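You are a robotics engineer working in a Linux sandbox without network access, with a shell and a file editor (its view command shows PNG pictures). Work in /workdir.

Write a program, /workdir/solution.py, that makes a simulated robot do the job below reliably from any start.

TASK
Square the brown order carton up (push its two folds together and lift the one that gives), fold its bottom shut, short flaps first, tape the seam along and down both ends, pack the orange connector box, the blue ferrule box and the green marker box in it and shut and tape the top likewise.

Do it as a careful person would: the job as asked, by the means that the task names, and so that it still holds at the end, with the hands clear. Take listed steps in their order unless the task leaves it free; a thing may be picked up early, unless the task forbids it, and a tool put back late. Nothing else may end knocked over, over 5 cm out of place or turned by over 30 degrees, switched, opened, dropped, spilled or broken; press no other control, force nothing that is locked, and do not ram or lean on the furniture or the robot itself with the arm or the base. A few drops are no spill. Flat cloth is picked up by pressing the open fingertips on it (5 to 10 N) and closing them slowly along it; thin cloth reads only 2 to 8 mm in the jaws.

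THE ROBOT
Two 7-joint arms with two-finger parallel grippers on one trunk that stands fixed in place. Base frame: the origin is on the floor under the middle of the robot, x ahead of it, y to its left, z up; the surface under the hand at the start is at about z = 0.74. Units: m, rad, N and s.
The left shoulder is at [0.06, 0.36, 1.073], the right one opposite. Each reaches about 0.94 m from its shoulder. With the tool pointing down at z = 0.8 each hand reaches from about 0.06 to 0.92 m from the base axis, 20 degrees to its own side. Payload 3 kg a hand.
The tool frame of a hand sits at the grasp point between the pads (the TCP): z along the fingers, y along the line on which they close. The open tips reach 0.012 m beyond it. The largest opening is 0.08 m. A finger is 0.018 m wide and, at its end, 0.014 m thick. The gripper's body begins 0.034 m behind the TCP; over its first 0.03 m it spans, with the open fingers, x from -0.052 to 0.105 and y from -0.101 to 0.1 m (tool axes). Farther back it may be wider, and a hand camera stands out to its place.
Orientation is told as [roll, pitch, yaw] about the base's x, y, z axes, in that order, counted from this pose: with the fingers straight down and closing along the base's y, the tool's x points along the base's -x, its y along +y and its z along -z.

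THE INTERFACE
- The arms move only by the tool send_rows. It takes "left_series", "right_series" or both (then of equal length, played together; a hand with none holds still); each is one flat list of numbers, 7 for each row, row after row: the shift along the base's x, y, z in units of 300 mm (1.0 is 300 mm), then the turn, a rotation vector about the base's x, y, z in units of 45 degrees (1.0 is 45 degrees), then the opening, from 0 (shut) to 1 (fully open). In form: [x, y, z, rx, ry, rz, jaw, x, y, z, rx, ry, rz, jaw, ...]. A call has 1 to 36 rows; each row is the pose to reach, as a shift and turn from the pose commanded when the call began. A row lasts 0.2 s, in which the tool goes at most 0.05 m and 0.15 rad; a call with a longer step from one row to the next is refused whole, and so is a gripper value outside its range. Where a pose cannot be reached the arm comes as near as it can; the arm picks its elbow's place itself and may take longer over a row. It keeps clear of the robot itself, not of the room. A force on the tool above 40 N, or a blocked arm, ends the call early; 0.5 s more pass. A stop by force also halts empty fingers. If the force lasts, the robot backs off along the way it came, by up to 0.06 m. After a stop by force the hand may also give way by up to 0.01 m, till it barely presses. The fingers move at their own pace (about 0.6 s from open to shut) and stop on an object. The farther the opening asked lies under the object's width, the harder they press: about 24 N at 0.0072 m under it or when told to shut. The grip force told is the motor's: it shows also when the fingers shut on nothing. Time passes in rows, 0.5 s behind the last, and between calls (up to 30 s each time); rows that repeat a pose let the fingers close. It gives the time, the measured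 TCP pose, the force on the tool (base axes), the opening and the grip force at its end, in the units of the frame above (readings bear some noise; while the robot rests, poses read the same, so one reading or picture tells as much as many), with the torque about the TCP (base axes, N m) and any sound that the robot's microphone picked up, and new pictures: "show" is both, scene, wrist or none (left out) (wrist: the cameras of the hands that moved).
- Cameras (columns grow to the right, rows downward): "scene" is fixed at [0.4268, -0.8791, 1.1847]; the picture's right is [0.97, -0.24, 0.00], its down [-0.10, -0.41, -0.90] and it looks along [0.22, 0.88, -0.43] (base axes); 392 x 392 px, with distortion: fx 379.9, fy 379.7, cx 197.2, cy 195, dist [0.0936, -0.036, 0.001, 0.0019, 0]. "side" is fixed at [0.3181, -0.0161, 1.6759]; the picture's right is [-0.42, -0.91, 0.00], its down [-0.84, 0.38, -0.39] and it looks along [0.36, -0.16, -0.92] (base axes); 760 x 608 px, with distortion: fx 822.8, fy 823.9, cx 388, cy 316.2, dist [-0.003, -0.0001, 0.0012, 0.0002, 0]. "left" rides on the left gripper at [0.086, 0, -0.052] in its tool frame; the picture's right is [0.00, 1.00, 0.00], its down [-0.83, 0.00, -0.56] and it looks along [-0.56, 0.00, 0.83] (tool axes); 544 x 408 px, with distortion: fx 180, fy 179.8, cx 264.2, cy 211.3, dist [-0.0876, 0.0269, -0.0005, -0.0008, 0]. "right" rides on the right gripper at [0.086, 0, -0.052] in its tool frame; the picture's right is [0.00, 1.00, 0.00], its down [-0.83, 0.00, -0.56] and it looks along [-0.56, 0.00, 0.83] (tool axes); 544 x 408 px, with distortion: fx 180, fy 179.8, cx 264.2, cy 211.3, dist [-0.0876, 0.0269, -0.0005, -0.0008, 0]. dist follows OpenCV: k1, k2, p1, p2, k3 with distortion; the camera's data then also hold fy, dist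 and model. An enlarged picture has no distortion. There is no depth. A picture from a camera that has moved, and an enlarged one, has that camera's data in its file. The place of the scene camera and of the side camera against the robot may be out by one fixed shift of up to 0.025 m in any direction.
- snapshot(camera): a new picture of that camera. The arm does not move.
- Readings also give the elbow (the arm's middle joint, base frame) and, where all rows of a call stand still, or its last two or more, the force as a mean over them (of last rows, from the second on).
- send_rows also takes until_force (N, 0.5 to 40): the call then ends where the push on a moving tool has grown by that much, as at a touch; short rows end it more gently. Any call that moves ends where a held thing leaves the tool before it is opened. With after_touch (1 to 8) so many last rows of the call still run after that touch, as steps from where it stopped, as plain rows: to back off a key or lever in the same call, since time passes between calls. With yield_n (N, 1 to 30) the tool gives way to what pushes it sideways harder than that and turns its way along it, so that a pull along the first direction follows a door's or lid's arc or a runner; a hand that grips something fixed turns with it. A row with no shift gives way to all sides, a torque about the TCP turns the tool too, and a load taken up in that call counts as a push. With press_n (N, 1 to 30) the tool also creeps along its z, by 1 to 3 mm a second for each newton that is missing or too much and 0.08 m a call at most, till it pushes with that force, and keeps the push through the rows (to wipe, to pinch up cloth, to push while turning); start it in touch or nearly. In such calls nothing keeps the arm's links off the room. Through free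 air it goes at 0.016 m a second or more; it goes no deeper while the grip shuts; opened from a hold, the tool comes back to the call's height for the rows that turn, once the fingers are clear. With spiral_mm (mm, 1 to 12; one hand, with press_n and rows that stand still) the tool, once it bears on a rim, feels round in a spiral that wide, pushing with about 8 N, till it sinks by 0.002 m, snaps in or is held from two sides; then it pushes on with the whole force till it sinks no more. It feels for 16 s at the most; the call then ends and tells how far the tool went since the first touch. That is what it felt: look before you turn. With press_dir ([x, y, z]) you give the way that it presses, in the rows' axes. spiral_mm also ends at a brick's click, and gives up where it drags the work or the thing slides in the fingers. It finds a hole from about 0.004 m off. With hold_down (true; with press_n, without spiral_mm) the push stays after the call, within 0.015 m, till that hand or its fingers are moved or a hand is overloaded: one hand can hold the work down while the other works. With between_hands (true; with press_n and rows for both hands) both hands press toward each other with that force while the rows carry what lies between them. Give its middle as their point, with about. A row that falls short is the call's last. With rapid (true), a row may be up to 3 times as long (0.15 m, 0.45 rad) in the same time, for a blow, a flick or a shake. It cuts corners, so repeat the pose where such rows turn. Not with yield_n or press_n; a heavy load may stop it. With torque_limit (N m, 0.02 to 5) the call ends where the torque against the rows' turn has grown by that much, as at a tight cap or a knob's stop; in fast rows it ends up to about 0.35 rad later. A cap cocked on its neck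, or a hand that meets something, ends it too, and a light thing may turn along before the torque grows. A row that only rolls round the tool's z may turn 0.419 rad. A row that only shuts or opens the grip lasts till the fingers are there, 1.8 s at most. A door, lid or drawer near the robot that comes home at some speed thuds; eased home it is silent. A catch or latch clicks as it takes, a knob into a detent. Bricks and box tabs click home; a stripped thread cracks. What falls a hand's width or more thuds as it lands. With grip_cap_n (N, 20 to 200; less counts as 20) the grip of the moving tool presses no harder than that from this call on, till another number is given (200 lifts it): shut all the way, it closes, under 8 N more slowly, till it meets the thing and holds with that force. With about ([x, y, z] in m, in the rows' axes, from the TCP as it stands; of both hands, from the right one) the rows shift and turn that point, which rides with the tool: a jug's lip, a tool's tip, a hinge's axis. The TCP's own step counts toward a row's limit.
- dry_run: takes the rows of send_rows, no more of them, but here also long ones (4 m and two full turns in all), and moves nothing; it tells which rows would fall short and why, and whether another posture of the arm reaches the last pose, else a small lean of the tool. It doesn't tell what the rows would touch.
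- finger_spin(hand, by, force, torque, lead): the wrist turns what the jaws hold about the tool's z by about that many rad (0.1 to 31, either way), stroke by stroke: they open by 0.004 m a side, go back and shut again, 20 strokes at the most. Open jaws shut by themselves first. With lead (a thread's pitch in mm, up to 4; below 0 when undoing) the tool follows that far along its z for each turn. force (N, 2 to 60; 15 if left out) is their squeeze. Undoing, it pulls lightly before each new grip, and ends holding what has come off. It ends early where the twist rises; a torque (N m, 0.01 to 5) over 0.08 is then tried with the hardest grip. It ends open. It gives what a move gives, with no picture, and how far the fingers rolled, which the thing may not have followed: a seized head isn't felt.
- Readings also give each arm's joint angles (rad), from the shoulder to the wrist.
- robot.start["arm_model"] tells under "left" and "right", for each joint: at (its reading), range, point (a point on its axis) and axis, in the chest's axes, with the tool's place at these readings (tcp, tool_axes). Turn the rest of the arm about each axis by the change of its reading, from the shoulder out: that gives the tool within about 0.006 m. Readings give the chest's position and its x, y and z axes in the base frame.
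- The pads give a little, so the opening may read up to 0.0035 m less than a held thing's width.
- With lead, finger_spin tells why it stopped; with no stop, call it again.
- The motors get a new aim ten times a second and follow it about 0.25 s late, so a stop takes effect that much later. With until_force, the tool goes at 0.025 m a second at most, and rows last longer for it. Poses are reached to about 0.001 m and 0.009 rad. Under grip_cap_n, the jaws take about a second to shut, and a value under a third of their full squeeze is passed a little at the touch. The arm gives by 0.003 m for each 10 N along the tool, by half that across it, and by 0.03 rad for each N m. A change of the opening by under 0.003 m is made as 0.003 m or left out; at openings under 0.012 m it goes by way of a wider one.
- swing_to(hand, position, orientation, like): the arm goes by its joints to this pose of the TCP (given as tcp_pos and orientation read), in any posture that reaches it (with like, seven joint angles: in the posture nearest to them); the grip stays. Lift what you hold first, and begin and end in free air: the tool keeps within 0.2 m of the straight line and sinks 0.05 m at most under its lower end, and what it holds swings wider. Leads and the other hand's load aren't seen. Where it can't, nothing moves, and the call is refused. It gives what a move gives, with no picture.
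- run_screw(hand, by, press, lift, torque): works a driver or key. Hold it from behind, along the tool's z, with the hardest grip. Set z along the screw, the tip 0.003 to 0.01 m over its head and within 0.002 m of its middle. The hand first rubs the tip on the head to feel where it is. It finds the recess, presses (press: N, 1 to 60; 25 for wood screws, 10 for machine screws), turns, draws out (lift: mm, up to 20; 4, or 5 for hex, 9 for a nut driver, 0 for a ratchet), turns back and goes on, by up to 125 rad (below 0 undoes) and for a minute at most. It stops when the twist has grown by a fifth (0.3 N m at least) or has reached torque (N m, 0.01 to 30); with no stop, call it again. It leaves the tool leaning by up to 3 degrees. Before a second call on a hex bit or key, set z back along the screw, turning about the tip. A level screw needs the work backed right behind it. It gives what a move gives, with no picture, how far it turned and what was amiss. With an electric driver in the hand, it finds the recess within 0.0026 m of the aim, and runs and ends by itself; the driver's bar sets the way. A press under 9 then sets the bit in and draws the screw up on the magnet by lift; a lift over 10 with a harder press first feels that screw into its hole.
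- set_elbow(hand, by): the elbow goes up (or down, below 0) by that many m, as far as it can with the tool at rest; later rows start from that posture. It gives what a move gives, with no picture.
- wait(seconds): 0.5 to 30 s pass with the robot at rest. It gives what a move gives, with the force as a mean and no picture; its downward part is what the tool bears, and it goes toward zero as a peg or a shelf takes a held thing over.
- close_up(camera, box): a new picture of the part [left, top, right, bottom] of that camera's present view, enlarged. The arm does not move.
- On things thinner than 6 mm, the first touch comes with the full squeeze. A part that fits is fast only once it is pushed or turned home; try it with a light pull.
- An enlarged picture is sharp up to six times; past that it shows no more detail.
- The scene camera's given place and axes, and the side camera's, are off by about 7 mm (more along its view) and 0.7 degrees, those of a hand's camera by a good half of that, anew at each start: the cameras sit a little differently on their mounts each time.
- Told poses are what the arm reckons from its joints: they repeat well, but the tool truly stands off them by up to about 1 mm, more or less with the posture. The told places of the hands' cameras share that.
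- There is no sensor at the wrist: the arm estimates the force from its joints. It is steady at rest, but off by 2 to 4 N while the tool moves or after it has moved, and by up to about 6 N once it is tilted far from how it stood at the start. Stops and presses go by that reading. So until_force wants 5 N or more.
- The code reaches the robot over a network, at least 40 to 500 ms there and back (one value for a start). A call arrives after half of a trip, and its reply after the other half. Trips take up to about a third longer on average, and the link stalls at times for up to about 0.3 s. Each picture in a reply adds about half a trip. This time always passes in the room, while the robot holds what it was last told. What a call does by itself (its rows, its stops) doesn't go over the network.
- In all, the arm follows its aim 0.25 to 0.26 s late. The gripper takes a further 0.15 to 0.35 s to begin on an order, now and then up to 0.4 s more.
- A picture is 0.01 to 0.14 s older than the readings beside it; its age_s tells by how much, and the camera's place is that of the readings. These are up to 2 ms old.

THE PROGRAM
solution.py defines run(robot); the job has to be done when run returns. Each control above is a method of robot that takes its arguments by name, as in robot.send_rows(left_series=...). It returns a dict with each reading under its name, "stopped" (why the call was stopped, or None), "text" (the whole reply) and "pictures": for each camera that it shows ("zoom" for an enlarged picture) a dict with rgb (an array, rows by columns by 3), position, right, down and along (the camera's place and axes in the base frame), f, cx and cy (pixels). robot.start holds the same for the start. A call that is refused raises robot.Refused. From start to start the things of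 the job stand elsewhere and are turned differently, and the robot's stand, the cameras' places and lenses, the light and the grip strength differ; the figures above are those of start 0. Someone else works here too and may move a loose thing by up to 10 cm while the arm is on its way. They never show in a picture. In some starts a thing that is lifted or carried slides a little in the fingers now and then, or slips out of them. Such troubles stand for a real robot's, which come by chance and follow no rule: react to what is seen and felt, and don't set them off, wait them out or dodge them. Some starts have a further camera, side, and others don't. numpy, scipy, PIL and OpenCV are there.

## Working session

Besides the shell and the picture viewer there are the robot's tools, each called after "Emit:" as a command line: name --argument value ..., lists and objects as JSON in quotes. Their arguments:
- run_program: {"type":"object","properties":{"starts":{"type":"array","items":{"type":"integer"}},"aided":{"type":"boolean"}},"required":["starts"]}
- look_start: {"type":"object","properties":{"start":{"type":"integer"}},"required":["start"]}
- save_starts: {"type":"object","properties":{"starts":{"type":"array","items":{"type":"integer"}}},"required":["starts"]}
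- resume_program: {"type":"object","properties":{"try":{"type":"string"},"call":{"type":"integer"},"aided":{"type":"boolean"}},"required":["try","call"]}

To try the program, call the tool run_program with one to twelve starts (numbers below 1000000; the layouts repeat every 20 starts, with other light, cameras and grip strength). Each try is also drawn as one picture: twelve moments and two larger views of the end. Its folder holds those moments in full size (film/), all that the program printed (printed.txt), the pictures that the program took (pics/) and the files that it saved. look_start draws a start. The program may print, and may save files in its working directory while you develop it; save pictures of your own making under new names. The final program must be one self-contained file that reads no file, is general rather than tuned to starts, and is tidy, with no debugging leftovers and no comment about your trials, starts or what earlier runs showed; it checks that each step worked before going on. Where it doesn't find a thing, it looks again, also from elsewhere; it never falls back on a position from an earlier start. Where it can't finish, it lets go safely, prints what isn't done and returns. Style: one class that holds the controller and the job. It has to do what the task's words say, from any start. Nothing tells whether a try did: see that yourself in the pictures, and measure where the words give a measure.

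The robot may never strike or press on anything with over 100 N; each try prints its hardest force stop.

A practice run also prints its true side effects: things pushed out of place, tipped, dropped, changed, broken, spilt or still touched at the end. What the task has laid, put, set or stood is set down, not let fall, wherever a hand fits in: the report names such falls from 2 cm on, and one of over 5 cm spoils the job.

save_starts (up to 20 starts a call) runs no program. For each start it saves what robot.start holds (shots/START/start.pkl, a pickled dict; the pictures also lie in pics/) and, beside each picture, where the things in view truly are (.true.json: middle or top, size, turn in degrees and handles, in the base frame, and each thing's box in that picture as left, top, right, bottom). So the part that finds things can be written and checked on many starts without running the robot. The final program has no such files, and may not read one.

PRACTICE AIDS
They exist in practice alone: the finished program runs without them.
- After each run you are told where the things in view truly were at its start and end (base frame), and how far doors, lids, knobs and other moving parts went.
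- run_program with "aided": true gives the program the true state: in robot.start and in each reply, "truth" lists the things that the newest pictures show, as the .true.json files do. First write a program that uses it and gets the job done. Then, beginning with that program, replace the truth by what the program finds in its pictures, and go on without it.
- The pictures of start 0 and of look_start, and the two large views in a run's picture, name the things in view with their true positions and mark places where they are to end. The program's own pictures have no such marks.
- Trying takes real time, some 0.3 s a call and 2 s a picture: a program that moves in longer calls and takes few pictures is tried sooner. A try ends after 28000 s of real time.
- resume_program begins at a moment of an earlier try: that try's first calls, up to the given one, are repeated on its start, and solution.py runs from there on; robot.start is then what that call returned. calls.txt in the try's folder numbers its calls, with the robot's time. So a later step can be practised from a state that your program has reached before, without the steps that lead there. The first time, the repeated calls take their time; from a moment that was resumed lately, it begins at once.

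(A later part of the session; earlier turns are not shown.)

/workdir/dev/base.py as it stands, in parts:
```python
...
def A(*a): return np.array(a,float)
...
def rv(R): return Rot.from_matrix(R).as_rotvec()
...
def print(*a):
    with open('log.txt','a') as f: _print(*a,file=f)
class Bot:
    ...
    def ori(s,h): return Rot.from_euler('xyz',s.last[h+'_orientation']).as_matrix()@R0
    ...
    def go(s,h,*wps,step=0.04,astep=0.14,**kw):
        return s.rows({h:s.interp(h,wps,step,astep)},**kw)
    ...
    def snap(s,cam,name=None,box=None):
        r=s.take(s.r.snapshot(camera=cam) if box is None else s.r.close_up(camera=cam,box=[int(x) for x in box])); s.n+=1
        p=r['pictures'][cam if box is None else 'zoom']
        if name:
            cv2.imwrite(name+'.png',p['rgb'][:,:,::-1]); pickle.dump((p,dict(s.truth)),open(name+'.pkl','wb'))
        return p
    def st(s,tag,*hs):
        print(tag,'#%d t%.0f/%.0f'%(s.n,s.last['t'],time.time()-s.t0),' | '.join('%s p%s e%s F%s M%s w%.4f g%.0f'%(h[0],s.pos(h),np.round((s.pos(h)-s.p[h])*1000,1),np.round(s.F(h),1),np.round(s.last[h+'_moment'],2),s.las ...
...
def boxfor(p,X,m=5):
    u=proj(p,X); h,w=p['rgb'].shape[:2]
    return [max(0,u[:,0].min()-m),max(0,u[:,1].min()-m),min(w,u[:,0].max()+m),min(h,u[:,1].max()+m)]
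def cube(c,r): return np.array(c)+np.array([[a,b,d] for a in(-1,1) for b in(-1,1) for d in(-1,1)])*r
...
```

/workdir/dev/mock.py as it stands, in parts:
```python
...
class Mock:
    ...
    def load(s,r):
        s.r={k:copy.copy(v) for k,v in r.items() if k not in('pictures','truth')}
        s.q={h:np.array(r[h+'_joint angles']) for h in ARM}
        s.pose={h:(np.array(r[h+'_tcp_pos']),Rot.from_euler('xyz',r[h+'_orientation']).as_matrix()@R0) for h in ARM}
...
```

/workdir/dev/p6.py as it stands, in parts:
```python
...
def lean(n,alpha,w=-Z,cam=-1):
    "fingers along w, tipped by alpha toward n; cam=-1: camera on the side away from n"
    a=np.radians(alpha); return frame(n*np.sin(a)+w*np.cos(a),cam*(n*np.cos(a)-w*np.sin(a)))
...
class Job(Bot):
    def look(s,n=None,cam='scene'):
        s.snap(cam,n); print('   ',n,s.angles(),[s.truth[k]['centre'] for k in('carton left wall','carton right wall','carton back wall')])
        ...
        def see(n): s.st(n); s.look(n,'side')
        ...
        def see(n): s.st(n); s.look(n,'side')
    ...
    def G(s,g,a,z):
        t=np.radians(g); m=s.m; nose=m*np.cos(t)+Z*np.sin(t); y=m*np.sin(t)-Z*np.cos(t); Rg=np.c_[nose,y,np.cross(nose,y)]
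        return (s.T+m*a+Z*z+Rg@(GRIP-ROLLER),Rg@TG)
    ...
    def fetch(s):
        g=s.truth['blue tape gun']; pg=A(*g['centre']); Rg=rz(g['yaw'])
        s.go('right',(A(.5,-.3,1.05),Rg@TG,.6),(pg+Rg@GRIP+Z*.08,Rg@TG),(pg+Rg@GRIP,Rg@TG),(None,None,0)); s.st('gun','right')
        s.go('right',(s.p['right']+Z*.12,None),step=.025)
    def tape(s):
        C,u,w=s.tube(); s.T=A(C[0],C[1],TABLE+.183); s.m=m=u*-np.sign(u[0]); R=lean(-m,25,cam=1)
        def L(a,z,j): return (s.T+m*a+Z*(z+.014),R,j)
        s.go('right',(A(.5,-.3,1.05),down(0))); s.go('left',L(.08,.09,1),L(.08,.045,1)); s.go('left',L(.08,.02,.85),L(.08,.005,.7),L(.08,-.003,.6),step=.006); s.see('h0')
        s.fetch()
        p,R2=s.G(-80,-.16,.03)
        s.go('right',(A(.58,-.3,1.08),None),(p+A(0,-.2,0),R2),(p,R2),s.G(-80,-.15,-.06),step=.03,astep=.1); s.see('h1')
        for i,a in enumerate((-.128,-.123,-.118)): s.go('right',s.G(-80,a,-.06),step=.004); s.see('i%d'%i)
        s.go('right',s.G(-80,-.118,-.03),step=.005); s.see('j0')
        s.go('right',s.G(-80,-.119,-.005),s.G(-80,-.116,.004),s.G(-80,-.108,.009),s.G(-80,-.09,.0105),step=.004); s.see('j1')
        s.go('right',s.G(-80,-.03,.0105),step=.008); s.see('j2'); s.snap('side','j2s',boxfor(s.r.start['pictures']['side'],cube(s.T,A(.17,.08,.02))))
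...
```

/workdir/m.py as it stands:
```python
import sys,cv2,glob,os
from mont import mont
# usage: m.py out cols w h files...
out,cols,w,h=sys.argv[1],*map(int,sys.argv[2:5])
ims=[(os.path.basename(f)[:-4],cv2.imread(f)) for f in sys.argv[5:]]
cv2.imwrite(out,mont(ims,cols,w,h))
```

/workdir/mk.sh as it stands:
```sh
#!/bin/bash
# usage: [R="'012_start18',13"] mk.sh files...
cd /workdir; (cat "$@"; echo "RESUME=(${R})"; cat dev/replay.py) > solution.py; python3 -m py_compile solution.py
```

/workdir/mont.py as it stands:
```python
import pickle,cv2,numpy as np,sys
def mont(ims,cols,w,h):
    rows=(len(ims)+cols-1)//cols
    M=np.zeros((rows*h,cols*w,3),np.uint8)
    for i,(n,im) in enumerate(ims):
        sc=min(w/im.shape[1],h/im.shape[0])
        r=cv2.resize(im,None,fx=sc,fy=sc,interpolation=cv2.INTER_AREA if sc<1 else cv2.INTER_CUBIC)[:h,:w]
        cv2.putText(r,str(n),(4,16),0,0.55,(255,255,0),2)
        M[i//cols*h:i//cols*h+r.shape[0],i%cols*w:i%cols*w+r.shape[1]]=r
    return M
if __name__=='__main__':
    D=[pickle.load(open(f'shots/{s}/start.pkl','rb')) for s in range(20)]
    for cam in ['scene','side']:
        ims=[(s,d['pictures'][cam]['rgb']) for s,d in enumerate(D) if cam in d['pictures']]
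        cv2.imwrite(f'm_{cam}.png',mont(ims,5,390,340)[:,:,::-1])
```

View /workdir/v.png

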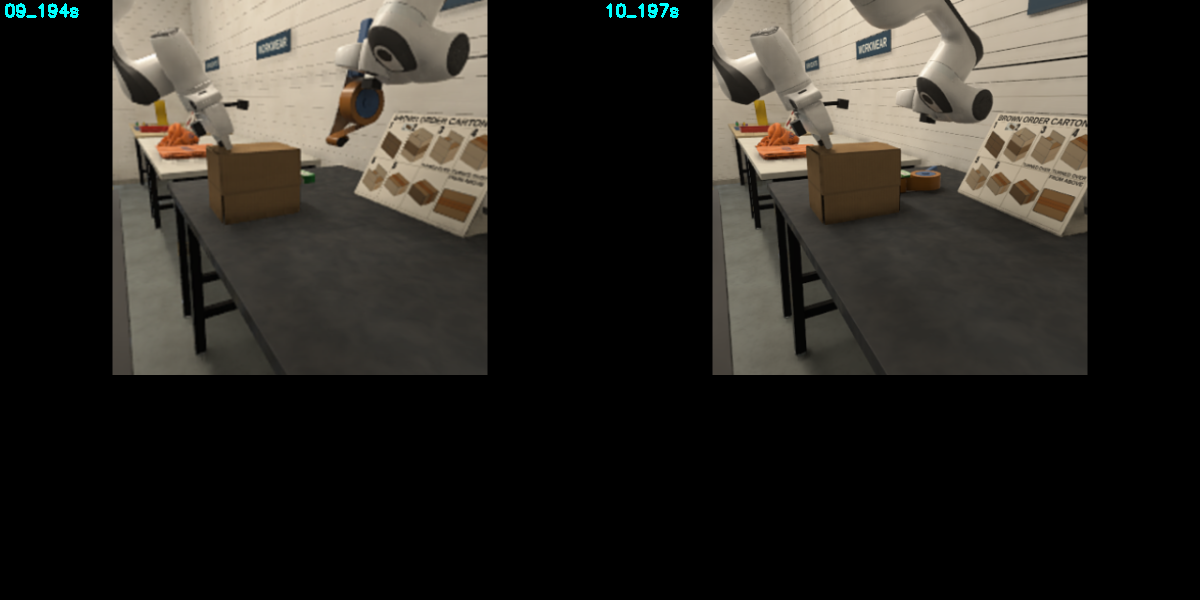

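```bash
cd /workdir && python3 - <<'E'
s=open('dev/p6.py').read()
i=s.index("        s.fetch()\n"); j=s.index("GRIP=A(")
new='''        s.fetch(); s.strict=False
        p,R2=s.G(-80,-.16,.03)
        s.go('right',(A(.58,-.3,1.08),None),(p+A(0,-.2,0),R2),step=.03,astep=.1); s.st('mid','right'); s.snap('right','g0')
        s.go('right',(p,R2),step=.03); s.see('g1'); s.go('right',s.G(-80,-.15,-.06),step=.02); s.see('h1'); s.snap('right','g2')
        if s.last['right_grip_width']<.01: return
        for i,a in enumerate((-.128,-.123,-.118)): s.go('right',s.G(-80,a,-.06),step=.004); s.see('i%d'%i)
        s.go('right',s.G(-80,-.118,-.03),step=.005); s.see('j0')
        s.go('right',s.G(-80,-.119,-.005),s.G(-80,-.116,.004),s.G(-80,-.108,.009),s.G(-80,-.09,.0105),step=.004); s.see('j1')
        s.go('right',s.G(-80,-.03,.0105),step=.008); s.see('j2'); s.snap('side','j2s',boxfor(s.r.start['pictures']['side'],cube(s.T,A(.17,.08,.02))))
'''
open('dev/p7.py','w').write(s[:i]+new+s[j:])
E
R="'030_start12',92" ./mk.sh dev/base.py dev/p7.py && python3 dev/mock.py 12 | tail -5; cat dev/mock.py | head -70
```

```text
mock 12: calls 101, t 198 
"""Kinematics-only stand-in: catches crashes and joint-limit trouble before a real try."""
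import warnings; warnings.simplefilter("ignore")
import sys,os,json,glob,runpy,shutil,copy
sys.path.insert(0,'/workdir/dev')
from kin import *
class Refused(Exception): pass
class Mock:
    Refused=Refused
    def __init__(s,n):
        s.start=pickle.load(open('/workdir/shots/%d/start.pkl'%(n%20),'rb'))
        th={}
        for f in glob.glob('/workdir/shots/%d/pics/*.true.json'%(n%20)):
            for t in json.load(open(f))['things']: th[t['name']]=t
        s.start['truth']=list(th.values()); s.load(s.start); s.pics=s.start['pictures']; s.n=0
    def load(s,r):
        s.r={k:copy.copy(v) for k,v in r.items() if k not in('pictures','truth')}
        s.q={h:np.array(r[h+'_joint angles']) for h in ARM}
        s.pose={h:(np.array(r[h+'_tcp_pos']),Rot.from_euler('xyz',r[h+'_orientation']).as_matrix()@R0) for h in ARM}
    def out(s,dt=0,pics={}):
        s.r['t']+=dt; s.r['text']=''; s.r['stopped']=None; s.n+=1
        for h in ARM:
            p,R=s.pose[h]; s.r[h+'_tcp_pos']=list(p); s.r[h+'_orientation']=list(Rot.from_matrix(R@R0.T).as_euler('xyz')); s.r[h+'_joint angles']=list(s.q[h])
        return dict(s.r,pictures=pics)
    def send_rows(s,dry=False,**kw):
        ser={h:np.array(kw[h+'_series']).reshape(-1,7) for h in ARM if h+'_series' in kw}; n=len(next(iter(ser.values())))
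        if dry: return s.out()
        assert n<=36; base=dict(s.pose); worst={h:(9,0) for h in ser}; near=9
        for i in range(n):
            for h,rows in ser.items():
                r=rows[i]; p=base[h][0]+r[:3]*.3; R=Rot.from_rotvec(r[3:6]*np.pi/4).as_matrix()@base[h][1]
                assert np.linalg.norm(p-s.pose[h][0])<.0501 and np.linalg.norm(rv(R@s.pose[h][1].T))<.1501 and 0<=r[6]<=1,'row too long'
                s.q[h],e=ARM[h].ik(p,R,s.q[h],ns=.1); s.pose[h]=(p,R); s.r[h+'_grip_width']=r[6]*.08
                m=ARM[h].margin(s.q[h]) if e<1e-3 else -e
                if m<worst[h][0]: worst[h]=(m,i,s.q[h].round(2),p.round(3))
            g=gap(s.q['left'],s.q['right'])
            if g[0]<near: near=g[0]; who=g[1:]
        for h,w in worst.items():
            if w[0]<.15: sys.stdout.write('MOCK call %d %s margin %.2f row %d q %s p %s\n'%(s.n+1,h,*w))
        if near<.015: sys.stdout.write('MOCK call %d arms gap %.3f %s\n'%(s.n+1,near,who))
        return s.out(n*.2+.8)
    def dry_run(s,**kw): return s.out()
    def swing_to(s,hand,position,orientation,like=None):
        R=Rot.from_euler('xyz',orientation).as_matrix()@R0; p=np.array(position)
        q,e=ARM[hand].ik(p,R,np.array(like) if like else s.q[hand],it=100,ns=.1); s.q[hand]=q; s.pose[hand]=(p,R)
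        if e>1e-3: sys.stdout.write('MOCK swing fails\n')
        return s.out(3)
    def set_elbow(s,**kw): return s.out(2)
    def wait(s,seconds): return s.out(seconds)
    def pic(s,c):
        p=dict(s.pics.get(c,s.pics['scene']))
        if c in ARM:
            t,R=s.pose[c]; p.update(position=t+R@CAM,right=R[:,1],down=R@A(-.83,0,-.56),along=R@CAMDIR)
        return p
    def snapshot(s,camera): return s.out(.3,{camera:s.pic(camera)})
    def close_up(s,camera,box): return s.out(.3,{'zoom':s.pic(camera)})
for n in map(int,sys.argv[1:]):
    d='/tmp/mock/0_start%d'%n; shutil.rmtree(d,ignore_errors=True); os.makedirs(d); os.chdir(d)
    m=Mock(n); runpy.run_path('/workdir/solution.py')['run'](m); t=open('log.txt').read() if os.path.exists('log.txt') else ''
    sys.stdout.write('mock %d: calls %d, t %.0f %s\n'%(n,m.n,m.r['t'],t[t.index('Traceback'):] if 'Traceback' in t else ''))
```

Emit:
resume_program --try "030_start12" --call 92 --aided true

```text
start 12: the program ran to its end; ended at 212 s after 22 calls; force stops 0; side effects: oc carton back bottom is still touched; oc carton front bottom is still touched; oc gun is still touched; picture: runs/031_start12/film.png
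truly, at the start (base frame, m): brown order carton middle [0.53, -0.122, 0.742], turned -87.0 degrees; orange connector box middle [0.429, 0.093, 0.76], turned -53.0 degrees; brown order carton inside top [0.485, -0.124, 0.823], turned -87.0 degrees; blue ferrule box middle [0.574, 0.065, 0.758], turned -179.0 degrees; green marker box middle [0.735, 0.05, 0.756], turned -55.0 degrees; brown order carton back wall middle [0.537, -0.282, 0.751], turned to 178.0 degrees (shut 90.0, open 0.0); brown order carton right wall middle [0.538, -0.312, 0.745], turned to 2.0 degrees (shut 90.0, open 0.0); brown order carton back bottom flap middle [0.446, -0.286, 0.751], turned to 0.0 degrees (shut 90.0, open 0.0); brown order carton right bottom flap middle [0.451, -0.316, 0.745], turned to -0.0 degrees (shut 90.0, open 0.0); brown order carton back top flap middle [0.628, -0.278, 0.751], turned to 0.0 degrees (shut 90.0, open 0.0); blue tape gun middle [0.562, -0.501, 0.769], turned 18.0 degrees; brown order carton front bottom flap middle [0.439, -0.126, 0.742], turned to 0.0 degrees (shut 90.0, open 0.0); brown order carton left wall middle [0.528, -0.092, 0.748], turned to 2.0 degrees (shut 90.0, open 0.0); brown order carton front top flap middle [0.621, -0.118, 0.742], turned to 0.0 degrees (shut 90.0, open 0.0); brown order carton left bottom flap middle [0.441, -0.096, 0.748], turned to 0.0 degrees (shut 90.0, open 0.0); brown order carton left top flap middle [0.616, -0.088, 0.748], turned to 0.0 degrees (shut 90.0, open 0.0)
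truly, at the end (base frame, m): brown order carton middle [0.497, -0.011, 0.871], turned 0.0 degrees; orange connector box middle [0.718, 0.32, 0.76], turned -90.0 degrees; brown order carton inside top [0.496, 0.071, 0.916], turned 0.0 degrees; blue ferrule box middle [0.63, 0.321, 0.758], turned 90.0 degrees; green marker box middle [0.801, 0.321, 0.756], turned -90.0 degrees; brown order carton left bottom flap middle [0.428, 0.069, 0.913], turned to 97.8 degrees (shut 90.0, open 0.0); blue tape gun middle [0.629, 0.071, 1.077], turned 0.0 degrees; brown order carton left wall middle [0.388, 0.07, 0.871], turned to 87.6 degrees (shut 90.0, open 0.0); brown order carton front bottom flap middle [0.496, 0.03, 0.922], turned to 90.5 degrees (shut 90.0, open 0.0); brown order carton back bottom flap middle [0.503, 0.112, 0.922], turned to 90.6 degrees (shut 90.0, open 0.0); brown order carton back wall middle [0.503, 0.152, 0.871], turned to 92.4 degrees (shut 90.0, open 0.0); brown order carton right bottom flap middle [0.571, 0.072, 0.911], turned to 100.9 degrees (shut 90.0, open 0.0); brown order carton left top flap middle [0.388, 0.07, 0.784], turned to -0.0 degrees (shut 90.0, open 0.0); brown order carton front top flap middle [0.497, -0.01, 0.78], turned to 1.1 degrees (shut 90.0, open 0.0); brown order carton back top flap middle [0.503, 0.152, 0.78], turned to 0.6 degrees (shut 90.0, open 0.0); brown order carton right wall middle [0.611, 0.071, 0.871], turned to 87.6 degrees (shut 90.0, open 0.0)
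truly, parts that move: brown order carton back wall turns from 90 (shut) to 0 (open) degrees: 178 at the start, 92.4 to 178 on the way, 92.4 at the end; brown order carton right wall turns from 90 (shut) to 0 (open) degrees: 2 at the start, 2 to 87.6 on the way, 87.6 at the end; brown order carton back bottom flap turns from 90 (shut) to 0 (open) degrees: 0 at the start, -1.4 to 90.6 on the way, 90.6 at the end; brown order carton right bottom flap turns from 90 (shut) to 0 (open) degrees: -0 at the start, -0 to 172 on the way, 100.9 at the end; brown order carton back top flap turns from 90 (shut) to 0 (open) degrees: 0 at the start, 0 to 1.1 on the way, 0.6 at the end; brown order carton front bottom flap turns from 90 (shut) to 0 (open) degrees: 0 at the start, -1.2 to 90.5 on the way, 90.5 at the end; brown order carton left wall turns from 90 (shut) to 0 (open) degrees: 2 at the start, 2 to 87.6 on the way, 87.6 at the end; brown order carton front top flap turns from 90 (shut) to 0 (open) degrees: 0 at the start, 0 to 1.3 on the way, 1.1 at the end
```

```bash
cd /workdir && ./lg 300 | tail -32; ./vw 4 380 330 'g[012].png' h1.png 'i?.png' 'j*.png'
```

```text
/workdir/runs/031_start12
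======== live from here 92
    kbf=90 ktf=0 kw=92 fbf=90 ftf=1 lbf=100 ltf=-0 lw=88 rbf=101 rtf=0 rw=88 [0.503 0.152 0.871] ['blue tape gun']
gun #93 t185/14 r p[ 0.525  -0.5303  0.7671] e[-0.4  0.5  0.1] F[2.1 0.7 1.3] M[-0.1  -0.11 -0.13] w0.0219 g36 
mid #95 t194/41 r p[ 0.7248 -0.1259  1.1281] e[-0.1  0.1 -0.4] F[ 2.8  2.4 -0.6] M[-0.57  0.38  0.2 ] w0.0219 g36 
g1 #97 t196/50 l p[0.4208 0.0708 0.938 ] e[ 0.3 -1.2  4. ] F[-3.3 -0.3 10. ] M[ 0.33 -0.02 -0.03] w0.0471 g0 | r p[0.7252 0.0734 1.1284] e[ 0.3 -0.6 -0.1] F[ 1.5  0.2 -1.7] M[-0.6   0.39 -0.01] w0.0219 g36 
    kbf=90 ktf=0 kw=92 fbf=90 ftf=1 lbf=100 ltf=-0 lw=88 rbf=101 rtf=0 rw=88 [0.503 0.152 0.871] ['blue tape gun']
h1 #99 t198/57 l p[0.4208 0.0708 0.938 ] e[ 0.3 -1.2  4. ] F[-4.2 -0.3 10.9] M[0.35 0.   0.02] w0.0471 g0 | r p[0.7148 0.0741 1.0388] e[-0.1  0.1  0.3] F[ 1.9  2.8 -1.3] M[-0.47  0.36  0.07] w0.0219 g36 
    kbf=90 ktf=0 kw=92 fbf=90 ftf=1 lbf=100 ltf=-0 lw=88 rbf=101 rtf=0 rw=88 [0.503 0.152 0.871] ['blue tape gun']
i0 #102 t200/66 l p[0.4208 0.0708 0.938 ] e[ 0.3 -1.2  4. ] F[-2.9 -0.2  9.8] M[ 0.33 -0.03 -0.02] w0.0473 g0 | r p[0.6932 0.0737 1.0387] e[ 0.3 -0.3  0.2] F[ 2.1  1.4 -3. ] M[-0.4   0.27  0.1 ] w0.0219 g36 
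    kbf=90 ktf=0 kw=92 fbf=90 ftf=1 lbf=100 ltf=-0 lw=88 rbf=101 rtf=0 rw=88 [0.503 0.152 0.871] ['blue tape gun']
i1 #104 t201/71 l p[0.4208 0.0709 0.938 ] e[ 0.3 -1.1  4. ] F[-3.  -0.2  9.8] M[ 0.33 -0.02 -0.05] w0.0473 g0 | r p[0.6886 0.0739 1.0397] e[ 0.7 -0.1  1.2] F[ 4.1  1.4 -4.3] M[-0.31 -0.03 -0.01] w0.0219 g36 
    kbf=90 ktf=0 kw=92 fbf=90 ftf=1 lbf=100 ltf=-0 lw=88 rbf=101 rtf=0 rw=88 [0.503 0.152 0.871] ['blue tape gun']
i2 #106 t202/75 l p[0.4208 0.0708 0.938 ] e[ 0.3 -1.2  4. ] F[-3.7  0.  10.5] M[ 0.34  0.   -0.02] w0.0473 g0 | r p[0.6847 0.0731 1.039 ] e[ 1.8 -0.9  0.5] F[ 7.5  2.7 -3.8] M[-0.3  -0.6   0.01] w0.0219 g36 
    kbf=90 ktf=0 kw=92 fbf=90 ftf=1 lbf=100 ltf=-0 lw=88 rbf=101 rtf=0 rw=88 [0.503 0.152 0.871] ['blue tape gun']
j0 #108 t204/81 l p[0.4204 0.0708 0.9381] e[-0.1 -1.2  4.1] F[-4.8  0.2 10.7] M[ 0.34  0.   -0.03] w0.0473 g0 | r p[0.6841 0.0734 1.0686] e[ 1.2 -0.6  0.1] F[ 7.4  3.1 -5.8] M[-0.28 -0.66  0.07] w0.0221 g36 ['heard: rip']
    kbf=90 ktf=0 kw=92 fbf=90 ftf=1 lbf=100 ltf=-0 lw=88 rbf=101 rtf=0 rw=88 [0.503 0.152 0.872] ['blue tape gun']
j1 #110 t209/96 l p[0.4203 0.0709 0.938 ] e[-0.2 -1.1  4. ] F[-4.2  0.3  9.7] M[ 0.32 -0.09 -0.01] w0.0473 g0 | r p[0.6582 0.0725 1.1142] e[ 3.3 -1.5  5.2] F[12.5  1.2  6. ] M[-0.55 -0.89  0.19] w0.0238 g36 ['heard: rip, rip']
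    kbf=91 ktf=0 kw=92 fbf=90 ftf=1 lbf=98 ltf=-0 lw=88 rbf=101 rtf=0 rw=88 [0.503 0.152 0.871] ['blue tape gun']
j2 #112 t211/105 l p[0.4202 0.0709 0.938 ] e[-0.3 -1.1  4. ] F[-4.2  0.2  9.7] M[ 0.32 -0.09 -0.01] w0.0473 g0 | r p[0.5989 0.0728 1.117 ] e[ 4.  -1.2  8. ] F[12.4  2.7  8.7] M[-0.43 -1.74 -0.08] w0.0307 g36 
    kbf=91 ktf=1 kw=92 fbf=90 ftf=1 lbf=98 ltf=-0 lw=88 rbf=101 rtf=0 rw=88 [0.503 0.152 0.871] ['blue tape gun']
```

View /workdir/v.png

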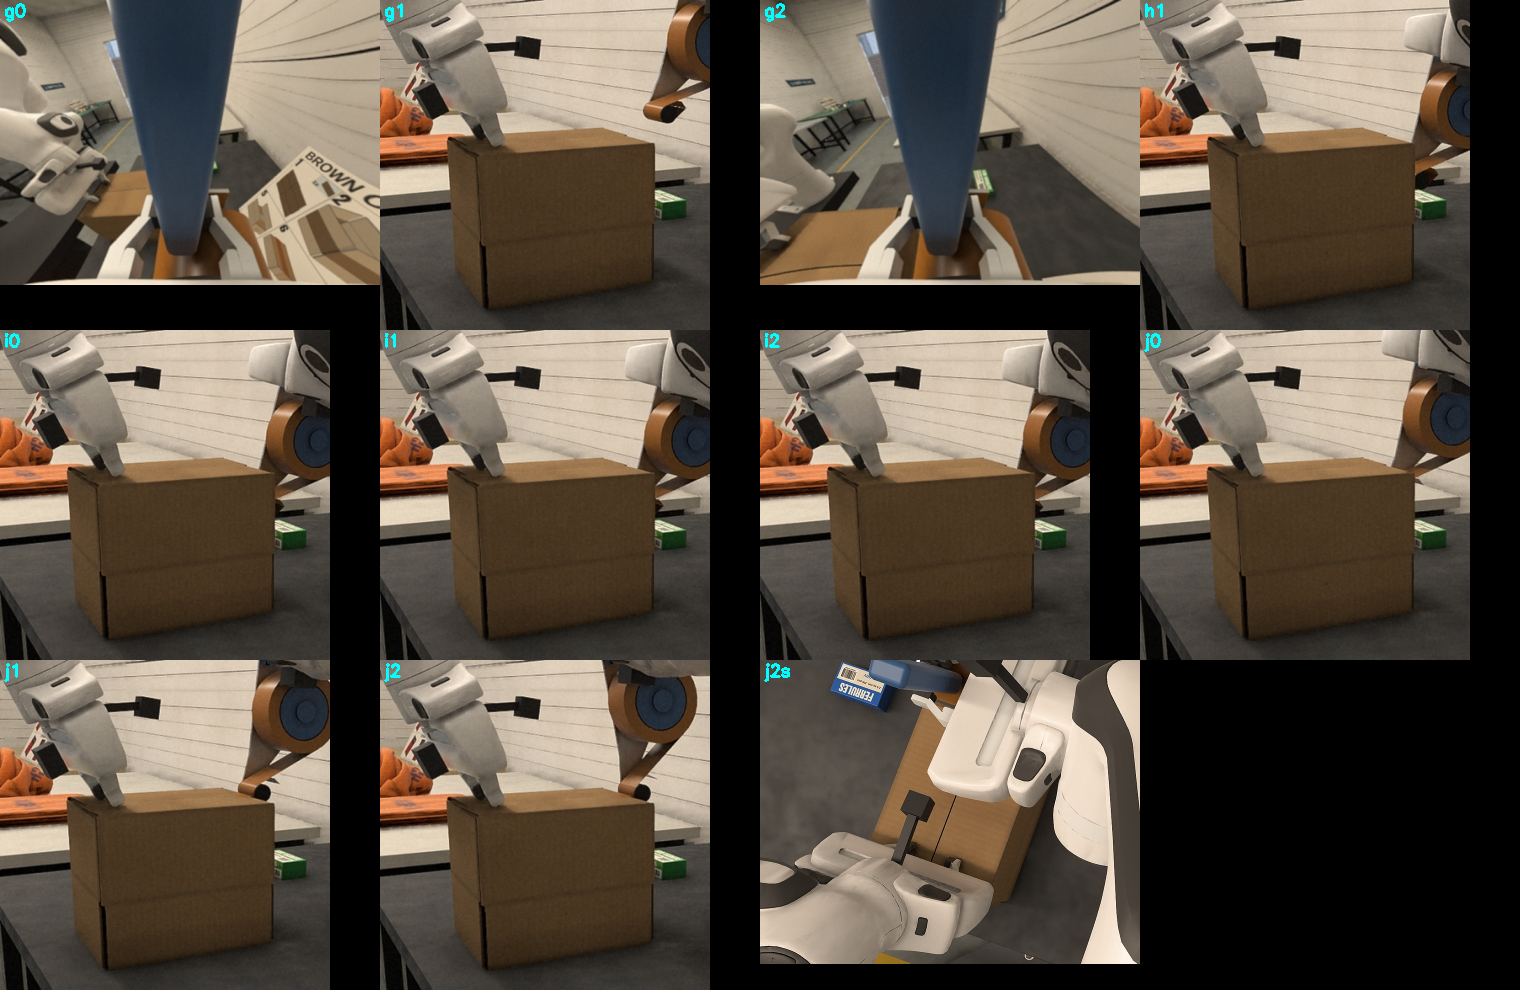

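```bash
cd /workdir && python3 - <<'E'
s=open('dev/p6.py').read()
i=s.index("        s.fetch()\n"); j=s.index("GRIP=A(")
new='''        s.fetch(); s.strict=False
        p,R2=s.G(-80,-.16,.03)
        s.go('right',(A(.58,-.3,1.08),None),(p+A(0,-.2,0),R2),step=.03,astep=.1)
        s.go('right',(p,R2),step=.03); s.go('right',s.G(-80,-.15,-.06),step=.02); s.st('h1','right')
        if s.last['right_grip_width']<.01: return
        def mv(tag,*ks,step=.005,pic=False):
            s.go('right',*[s.G(*k) for k in ks],step=step,astep=.05); e=rv(s.ori('right')@s.R['right'].T)[1]
            s.st('%s%s rot%.1f'%(tag,ks[-1],np.degrees(e)),'right')
            if pic: s.snap('scene',tag,boxfor(s.r.start['pictures']['scene'],cube(s.T+s.m*ks[-1][1]+Z*.03,A(.1,.03,.1))))
        mv('w',(-80,-.128,-.06)); mv('w',(-80,-.121,-.06)); mv('w',(-80,-.121,-.03)); mv('w',(-80,-.121,-.005))
        mv('k0',(-80,-.124,.03),pic=True); mv('k1',(-62,-.11,.03),(-62,-.085,.03),pic=True)
        mv('t',(-62,-.08,.018)); mv('t',(-62,-.075,.013)); mv('t',(-62,-.06,.013)); mv('t',(-62,-.045,.011)); mv('k2',(-62,-.03,.011),pic=True); mv('t',(-62,-.015,.009)); mv('k3',(-62,0,.009),pic=True)
        Rl=lean(A(0,-1,0),45)
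        s.go('left',L(.11,.05,.6),(s.T+A(-.14,.14,.1),Rl),(s.T+A(0,.09,.04),Rl,0)); s.look('l0','scene')
        s.go('left',(s.T+A(0,.075,.025),Rl),(s.T+A(0,.075,.006),Rl),step=.004); s.st('left','left')
        mv('t',(-62,.04,.010)); mv('k4',(-62,.10,.010),pic=True)
        mv('k5',(-90,.125,.011),(-120,.135,0),(-150,.135,-.02),pic=True)
        mv('n',(-150,.127,-.025)); mv('n',(-150,.123,-.04)); mv('k6',(-150,.122,-.06),pic=True)
        mv('c',(-140,.122,-.06)); mv('k7',(-132,.122,-.06),pic=True); mv('k8',(-125,.125,-.06),pic=True); mv('k9',(-125,.16,-.06),pic=True)
        mv('o',(-100,.19,.05),(-90,.15,.15),step=.02); s.go('left',(s.T+A(0,.2,.15),None)); s.look('l1','scene')
        s.snap('side','l2',boxfor(s.r.start['pictures']['side'],cube(s.T,A(.17,.08,.02))))
        s.snap('scene','l3',boxfor(s.r.start['pictures']['scene'],cube(s.T-Z*.05,A(.14,.08,.06))))
'''
open('dev/p7.py','w').write(s[:i]+new+s[j:])
E
sed -i 's/s.r\[h+._grip_width.\]=r\[6\]\*.08/s.r[h+"_grip_width"]=max(r[6]*.08,.022)/' dev/mock.py
R="'030_start12',92" ./mk.sh dev/base.py dev/p7.py && python3 dev/mock.py 12 | tail -15
```

```text
MOCK call 115 left margin 0.09 row 15 q [ 0.63 -0.77 -0.5   2.95  0.61  0.79 -1.76] p [0.36  0.211 1.027]
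mock 12: calls 139, t 271 
```

Emit:
resume_program --try "030_start12" --call 92 --aided true

```text
start 12: the program ran to its end; ended at 198 s after 5 calls; force stops 0; side effects: oc carton back bottom is still touched; oc carton front bottom is still touched; picture: runs/032_start12/film.png
truly, at the start (base frame, m): brown order carton middle [0.53, -0.122, 0.742], turned -87.0 degrees; orange connector box middle [0.429, 0.093, 0.76], turned -53.0 degrees; brown order carton inside top [0.485, -0.124, 0.823], turned -87.0 degrees; blue ferrule box middle [0.574, 0.065, 0.758], turned -179.0 degrees; green marker box middle [0.735, 0.05, 0.756], turned -55.0 degrees; brown order carton back wall middle [0.537, -0.282, 0.751], turned to 178.0 degrees (shut 90.0, open 0.0); brown order carton right wall middle [0.538, -0.312, 0.745], turned to 2.0 degrees (shut 90.0, open 0.0); brown order carton back bottom flap middle [0.446, -0.286, 0.751], turned to 0.0 degrees (shut 90.0, open 0.0); brown order carton right bottom flap middle [0.451, -0.316, 0.745], turned to -0.0 degrees (shut 90.0, open 0.0); brown order carton back top flap middle [0.628, -0.278, 0.751], turned to 0.0 degrees (shut 90.0, open 0.0); blue tape gun middle [0.562, -0.501, 0.769], turned 18.0 degrees; brown order carton front bottom flap middle [0.439, -0.126, 0.742], turned to 0.0 degrees (shut 90.0, open 0.0); brown order carton left wall middle [0.528, -0.092, 0.748], turned to 2.0 degrees (shut 90.0, open 0.0); brown order carton front top flap middle [0.621, -0.118, 0.742], turned to 0.0 degrees (shut 90.0, open 0.0); brown order carton left bottom flap middle [0.441, -0.096, 0.748], turned to 0.0 degrees (shut 90.0, open 0.0); brown order carton left top flap middle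 [0.616, -0.088, 0.748], turned to 0.0 degrees (shut 90.0, open 0.0)
truly, at the end (base frame, m): brown order carton middle [0.497, -0.011, 0.871], turned 0.0 degrees; orange connector box middle [0.718, 0.32, 0.76], turned -90.0 degrees; brown order carton inside top [0.497, 0.07, 0.916], turned 0.0 degrees; blue ferrule box middle [0.63, 0.321, 0.758], turned 90.0 degrees; green marker box middle [0.801, 0.321, 0.756], turned -90.0 degrees; brown order carton left bottom flap middle [0.428, 0.069, 0.911], turned to 100.3 degrees (shut 90.0, open 0.0); brown order carton left wall middle [0.388, 0.07, 0.871], turned to 87.5 degrees (shut 90.0, open 0.0); brown order carton front bottom flap middle [0.497, 0.029, 0.923], turned to 88.1 degrees (shut 90.0, open 0.0); brown order carton back bottom flap middle [0.503, 0.112, 0.923], turned to 88.2 degrees (shut 90.0, open 0.0); brown order carton back wall middle [0.503, 0.152, 0.871], turned to 92.5 degrees (shut 90.0, open 0.0); brown order carton right bottom flap middle [0.572, 0.072, 0.911], turned to 100.9 degrees (shut 90.0, open 0.0); brown order carton left top flap middle [0.388, 0.07, 0.784], turned to -0.0 degrees (shut 90.0, open 0.0); brown order carton front top flap middle [0.497, -0.01, 0.78], turned to 1.2 degrees (shut 90.0, open 0.0); brown order carton right wall middle [0.612, 0.071, 0.871], turned to 87.5 degrees (shut 90.0, open 0.0); brown order carton back top flap middle [0.503, 0.152, 0.78], turned to 0.4 degrees (shut 90.0, open 0.0); brown order carton right top flap middle [0.613, 0.071, 0.784], turned to -1.1 degrees (shut 90.0, open 0.0)
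truly, parts that move: brown order carton back wall turns from 90 (shut) to 0 (open) degrees: 178 at the start, 92.5 to 178 on the way, 92.5 at the end; brown order carton right wall turns from 90 (shut) to 0 (open) degrees: 2 at the start, 2 to 87.5 on the way, 87.5 at the end; brown order carton back bottom flap turns from 90 (shut) to 0 (open) degrees: 0 at the start, 0 to 90.5 on the way, 88.2 at the end; brown order carton right bottom flap turns from 90 (shut) to 0 (open) degrees: -0 at the start, -0 to 100.9 on the way, 100.9 at the end; brown order carton back top flap turns from 90 (shut) to 0 (open) degrees: 0 at the start, 0 to 0.5 on the way, 0.4 at the end; brown order carton front bottom flap turns from 90 (shut) to 0 (open) degrees: 0 at the start, 0 to 90.4 on the way, 88.1 at the end; brown order carton left wall turns from 90 (shut) to 0 (open) degrees: 2 at the start, 2 to 87.5 on the way, 87.5 at the end; brown order carton front top flap turns from 90 (shut) to 0 (open) degrees: 0 at the start, 0 to 1.3 on the way, 1.2 at the end
```

```bash
cd /workdir; ./lg 200 | tail -36; ./vw 5 310 330 'k?.png' 'l?.png'
```

```text
/workdir/runs/032_start12
======== live from here 92
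    kbf=90 ktf=0 kw=92 fbf=90 ftf=1 lbf=100 ltf=-0 lw=88 rbf=101 rtf=0 rw=88 [0.503 0.152 0.871] ['blue tape gun']
gun #93 t185/13 r p[ 0.5248 -0.5301  0.7669] e[-0.6  0.7 -0.1] F[ 3.  -0.7  3.2] M[ 0.09  0.42 -0.12] w0.0219 g36 
  stop: stopped in row 7 (right hand): the held thing left the tool; the commanded pose is now the
h1 #97 t198/57 r p[0.7151 0.0743 1.0385] e[0.2 0.3 0. ] F[2.4 1.2 2.3] M[-0.53  0.28  0.07] w0.0000 g26 Traceback (most recent call last):
  File "/workdir/m.py", line 6, in <module>
    cv2.imwrite(out,mont(ims,cols,w,h))
    ~~~~~~~~~~~^^^^^^^^^^^^^^^^^^^^^^^^
cv2.error: OpenCV(4.12.0) /io/opencv/modules/imgcodecs/src/loadsave.cpp:1146: error: (-215:Assertion failed) !_img.empty() in function 'imwrite'
```

View /workdir/v.png

```text
The path /workdir/v.png does not exist. Please provide a valid path.
```

```bash
cd /workdir && python3 - <<'E'
import pickle
for run in ('030','031','032'):
  for i in range(93,100):
    try: n,r=pickle.load(open('runs/%s_start12/rep/%d.pkl'%(run,i),'rb'))
    except: continue
    if n=='send_rows': print(run,i,(r['stopped'] or '')[:20],r['t'],r['right_tcp_pos'],r['right_moment'],r['right_grip_width'],r['right_joint angles'],[l for l in r['text'].split('\n') if not l.startswith(('left_','right_','t:','chest','stopp'))])
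E
ls runs/032_start12/film; python3 m.py v.png 3 500 500 runs/032_start12/film/{09,10,11}*
```

```text
030 93  184.2 [0.5249, -0.5303, 0.7672] [0.0, 0.22, -0.2] 0.0219 [0.005, 0.499, -0.29, 2.36, 0.431, 0.33, -0.979] ["right joints allow a turn about the tool's z of: [3.491, -3.665]"]
030 94  185.9 [0.5238, -0.5313, 0.8869] [-0.22, 0.4, -0.26] 0.0219 [0.147, 0.176, -0.487, 2.412, 0.133, 0.585, -0.763] ["right joints allow a turn about the tool's z of: [3.491, -2.967]"]
030 95  193.8 [0.7245, -0.0973, 1.1284] [-0.4, 0.47, 0.39] 0.0219 [0.19, 0.504, -0.122, 1.634, 1.67, 1.534, 1.173] ["right joints allow a turn about the tool's z of: [0.873, -4.712]"]
030 96 stopped in row 10 (r 197.4 [0.7147, 0.0744, 1.0391] [-0.58, 0.33, -0.04] 0.0 [0.372, 0.721, -0.003, 1.487, 1.798, 1.274, 1.072] ["right joints allow a turn about the tool's z of: [0.873, -4.712]", 'heard: thud']
031 93  184.7 [0.525, -0.5303, 0.7671] [-0.1, -0.11, -0.13] 0.0219 [0.0, 0.497, -0.286, 2.36, 0.426, 0.33, -0.972] ["right joints allow a turn about the tool's z of: [3.491, -3.665]"]
031 94  186.3 [0.5247, -0.5304, 0.8864] [0.03, 0.67, -0.19] 0.0219 [0.141, 0.178, -0.48, 2.41, 0.133, 0.583, -0.756] ["right joints allow a turn about the tool's z of: [3.491, -2.967]"]
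031 95  194.1 [0.7248, -0.1259, 1.1281] [-0.57, 0.38, 0.2] 0.0219 [0.159, 0.501, -0.143, 1.642, 1.649, 1.581, 1.178] ["right joints allow a turn about the tool's z of: [0.873, -4.712]"]
031 97  196.3 [0.7252, 0.0734, 1.1284] [-0.6, 0.39, -0.01] 0.0219 [0.394, 0.632, -0.038, 1.429, 1.77, 1.264, 1.225] ["right joints allow a turn about the tool's z of: [0.698, -4.887]"]
031 99  198.0 [0.7148, 0.0741, 1.0388] [-0.47, 0.36, 0.07] 0.0219 [0.374, 0.723, -0.005, 1.485, 1.798, 1.278, 1.077] ["right joints allow a turn about the tool's z of: [0.873, -4.712]"]
032 93  184.7 [0.5248, -0.5301, 0.7669] [0.09, 0.42, -0.12] 0.0219 [0.009, 0.499, -0.293, 2.36, 0.436, 0.33, -0.983] ["right joints allow a turn about the tool's z of: [3.491, -3.665]"]
032 94  186.3 [0.5245, -0.5302, 0.8866] [-0.07, 0.6, -0.17] 0.0219 [0.154, 0.178, -0.49, 2.412, 0.136, 0.583, -0.763] ["right joints allow a turn about the tool's z of: [3.491, -2.967]"]
032 95  194.0 [0.7247, -0.1258, 1.1283] [-0.56, 0.43, 0.25] 0.0219 [0.162, 0.501, -0.147, 1.641, 1.649, 1.583, 1.178] ["right joints allow a turn about the tool's z of: [0.873, -4.712]"]
032 96 stopped in row 7 (ri 196.5 [0.7248, 0.0626, 1.1287] [-0.83, 0.38, 0.07] 0.0 [0.38, 0.618, -0.04, 1.452, 1.765, 1.279, 1.218] ["right joints allow a turn about the tool's z of: [0.873, -4.887]"]
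032 97  198.2 [0.7151, 0.0743, 1.0385] [-0.53, 0.28, 0.07] 0.0 [0.372, 0.723, -0.002, 1.485, 1.798, 1.276, 1.075] ["right joints allow a turn about the tool's z of: [0.873, -4.712]"]
00_179s.png
01_179s.png
02_179s.png
03_194s.png
04_194s.png
05_194s.png
06_194s.png
07_194s.png
08_194s.png
09_198s.png
10_198s.png
11_198s.png
```

View /workdir/runs/032_start12/film.png

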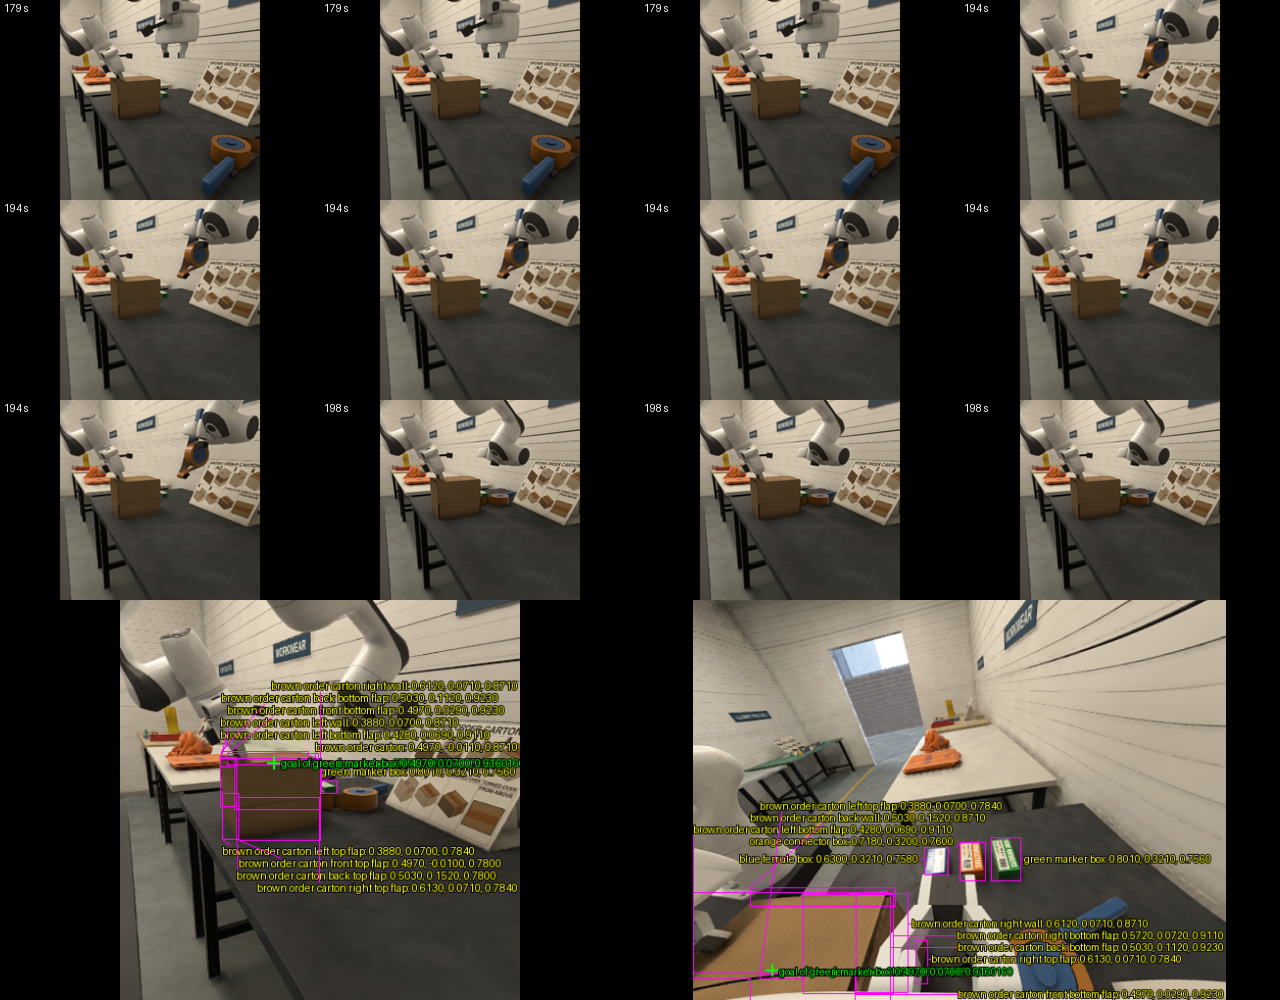

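```bash
cd /workdir && python3 - <<'E'
s=open('dev/p7.py').read()
s=s.replace("""step=.03,astep=.1)
        s.go('right',(p,R2),step=.03); s.go(""","""step=.03,astep=.1); s.snap('right','g0')
        s.go('right',(p,R2),step=.03); s.see('g1'); s.go(""")
open('dev/p7.py','w').write(s)
E
R="'030_start12',92" ./mk.sh dev/base.py dev/p7.py && python3 dev/mock.py 12 | tail -15
```

```text
MOCK call 117 left margin 0.09 row 15 q [ 0.63 -0.77 -0.5   2.95  0.61  0.79 -1.76] p [0.36  0.211 1.027]
mock 12: calls 141, t 272 
```

Emit:
resume_program --try "030_start12" --call 92 --aided true

```text
start 12: the program ran to its end; ended at 196 s after 7 calls; force stops 0; side effects: oc carton back bottom is still touched; oc carton front bottom is still touched; picture: runs/033_start12/film.png
truly, at the start (base frame, m): brown order carton middle [0.53, -0.122, 0.742], turned -87.0 degrees; orange connector box middle [0.429, 0.093, 0.76], turned -53.0 degrees; brown order carton inside top [0.485, -0.124, 0.823], turned -87.0 degrees; blue ferrule box middle [0.574, 0.065, 0.758], turned -179.0 degrees; green marker box middle [0.735, 0.05, 0.756], turned -55.0 degrees; brown order carton back wall middle [0.537, -0.282, 0.751], turned to 178.0 degrees (shut 90.0, open 0.0); brown order carton right wall middle [0.538, -0.312, 0.745], turned to 2.0 degrees (shut 90.0, open 0.0); brown order carton back bottom flap middle [0.446, -0.286, 0.751], turned to 0.0 degrees (shut 90.0, open 0.0); brown order carton right bottom flap middle [0.451, -0.316, 0.745], turned to -0.0 degrees (shut 90.0, open 0.0); brown order carton back top flap middle [0.628, -0.278, 0.751], turned to 0.0 degrees (shut 90.0, open 0.0); blue tape gun middle [0.562, -0.501, 0.769], turned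 18.0 degrees; brown order carton front bottom flap middle [0.439, -0.126, 0.742], turned to 0.0 degrees (shut 90.0, open 0.0); brown order carton left wall middle [0.528, -0.092, 0.748], turned to 2.0 degrees (shut 90.0, open 0.0); brown order carton front top flap middle [0.621, -0.118, 0.742], turned to 0.0 degrees (shut 90.0, open 0.0); brown order carton left bottom flap middle [0.441, -0.096, 0.748], turned to 0.0 degrees (shut 90.0, open 0.0); brown order carton left top flap middle [0.616, -0.088, 0.748], turned to 0.0 degrees (shut 90.0, open 0.0)
truly, at the end (base frame, m): brown order carton middle [0.497, -0.012, 0.871], turned 0.0 degrees; orange connector box middle [0.718, 0.32, 0.76], turned -90.0 degrees; brown order carton inside top [0.497, 0.07, 0.916], turned 0.0 degrees; blue ferrule box middle [0.63, 0.321, 0.758], turned 90.0 degrees; green marker box middle [0.801, 0.321, 0.756], turned -90.0 degrees; brown order carton left bottom flap middle [0.428, 0.068, 0.911], turned to 100.3 degrees (shut 90.0, open 0.0); brown order carton left wall middle [0.388, 0.07, 0.871], turned to 87.5 degrees (shut 90.0, open 0.0); brown order carton front bottom flap middle [0.497, 0.029, 0.924], turned to 88.0 degrees (shut 90.0, open 0.0); brown order carton back bottom flap middle [0.503, 0.111, 0.923], turned to 88.2 degrees (shut 90.0, open 0.0); brown order carton back wall middle [0.503, 0.152, 0.871], turned to 92.5 degrees (shut 90.0, open 0.0); brown order carton right bottom flap middle [0.572, 0.072, 0.911], turned to 100.9 degrees (shut 90.0, open 0.0); brown order carton left top flap middle [0.388, 0.07, 0.784], turned to -0.0 degrees (shut 90.0, open 0.0); brown order carton front top flap middle [0.497, -0.011, 0.78], turned to 1.3 degrees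 (shut 90.0, open 0.0); brown order carton right wall middle [0.612, 0.071, 0.871], turned to 87.5 degrees (shut 90.0, open 0.0); brown order carton back top flap middle [0.503, 0.152, 0.78], turned to 0.3 degrees (shut 90.0, open 0.0); brown order carton right top flap middle [0.612, 0.071, 0.784], turned to 0.0 degrees (shut 90.0, open 0.0)
truly, parts that move: brown order carton back wall turns from 90 (shut) to 0 (open) degrees: 178 at the start, 92.5 to 178 on the way, 92.5 at the end; brown order carton right wall turns from 90 (shut) to 0 (open) degrees: 2 at the start, 2 to 87.5 on the way, 87.5 at the end; brown order carton back bottom flap turns from 90 (shut) to 0 (open) degrees: 0 at the start, 0 to 90.5 on the way, 88.2 at the end; brown order carton right bottom flap turns from 90 (shut) to 0 (open) degrees: -0 at the start, -0 to 100.9 on the way, 100.9 at the end; brown order carton back top flap turns from 90 (shut) to 0 (open) degrees: 0 at the start, 0 to 0.5 on the way, 0.3 at the end; brown order carton front bottom flap turns from 90 (shut) to 0 (open) degrees: 0 at the start, 0 to 90.4 on the way, 88 at the end; brown order carton left wall turns from 90 (shut) to 0 (open) degrees: 2 at the start, 2 to 87.5 on the way, 87.5 at the end; brown order carton front top flap turns from 90 (shut) to 0 (open) degrees: 0 at the start, 0 to 1.3 on the way, 1.3 at the end
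```

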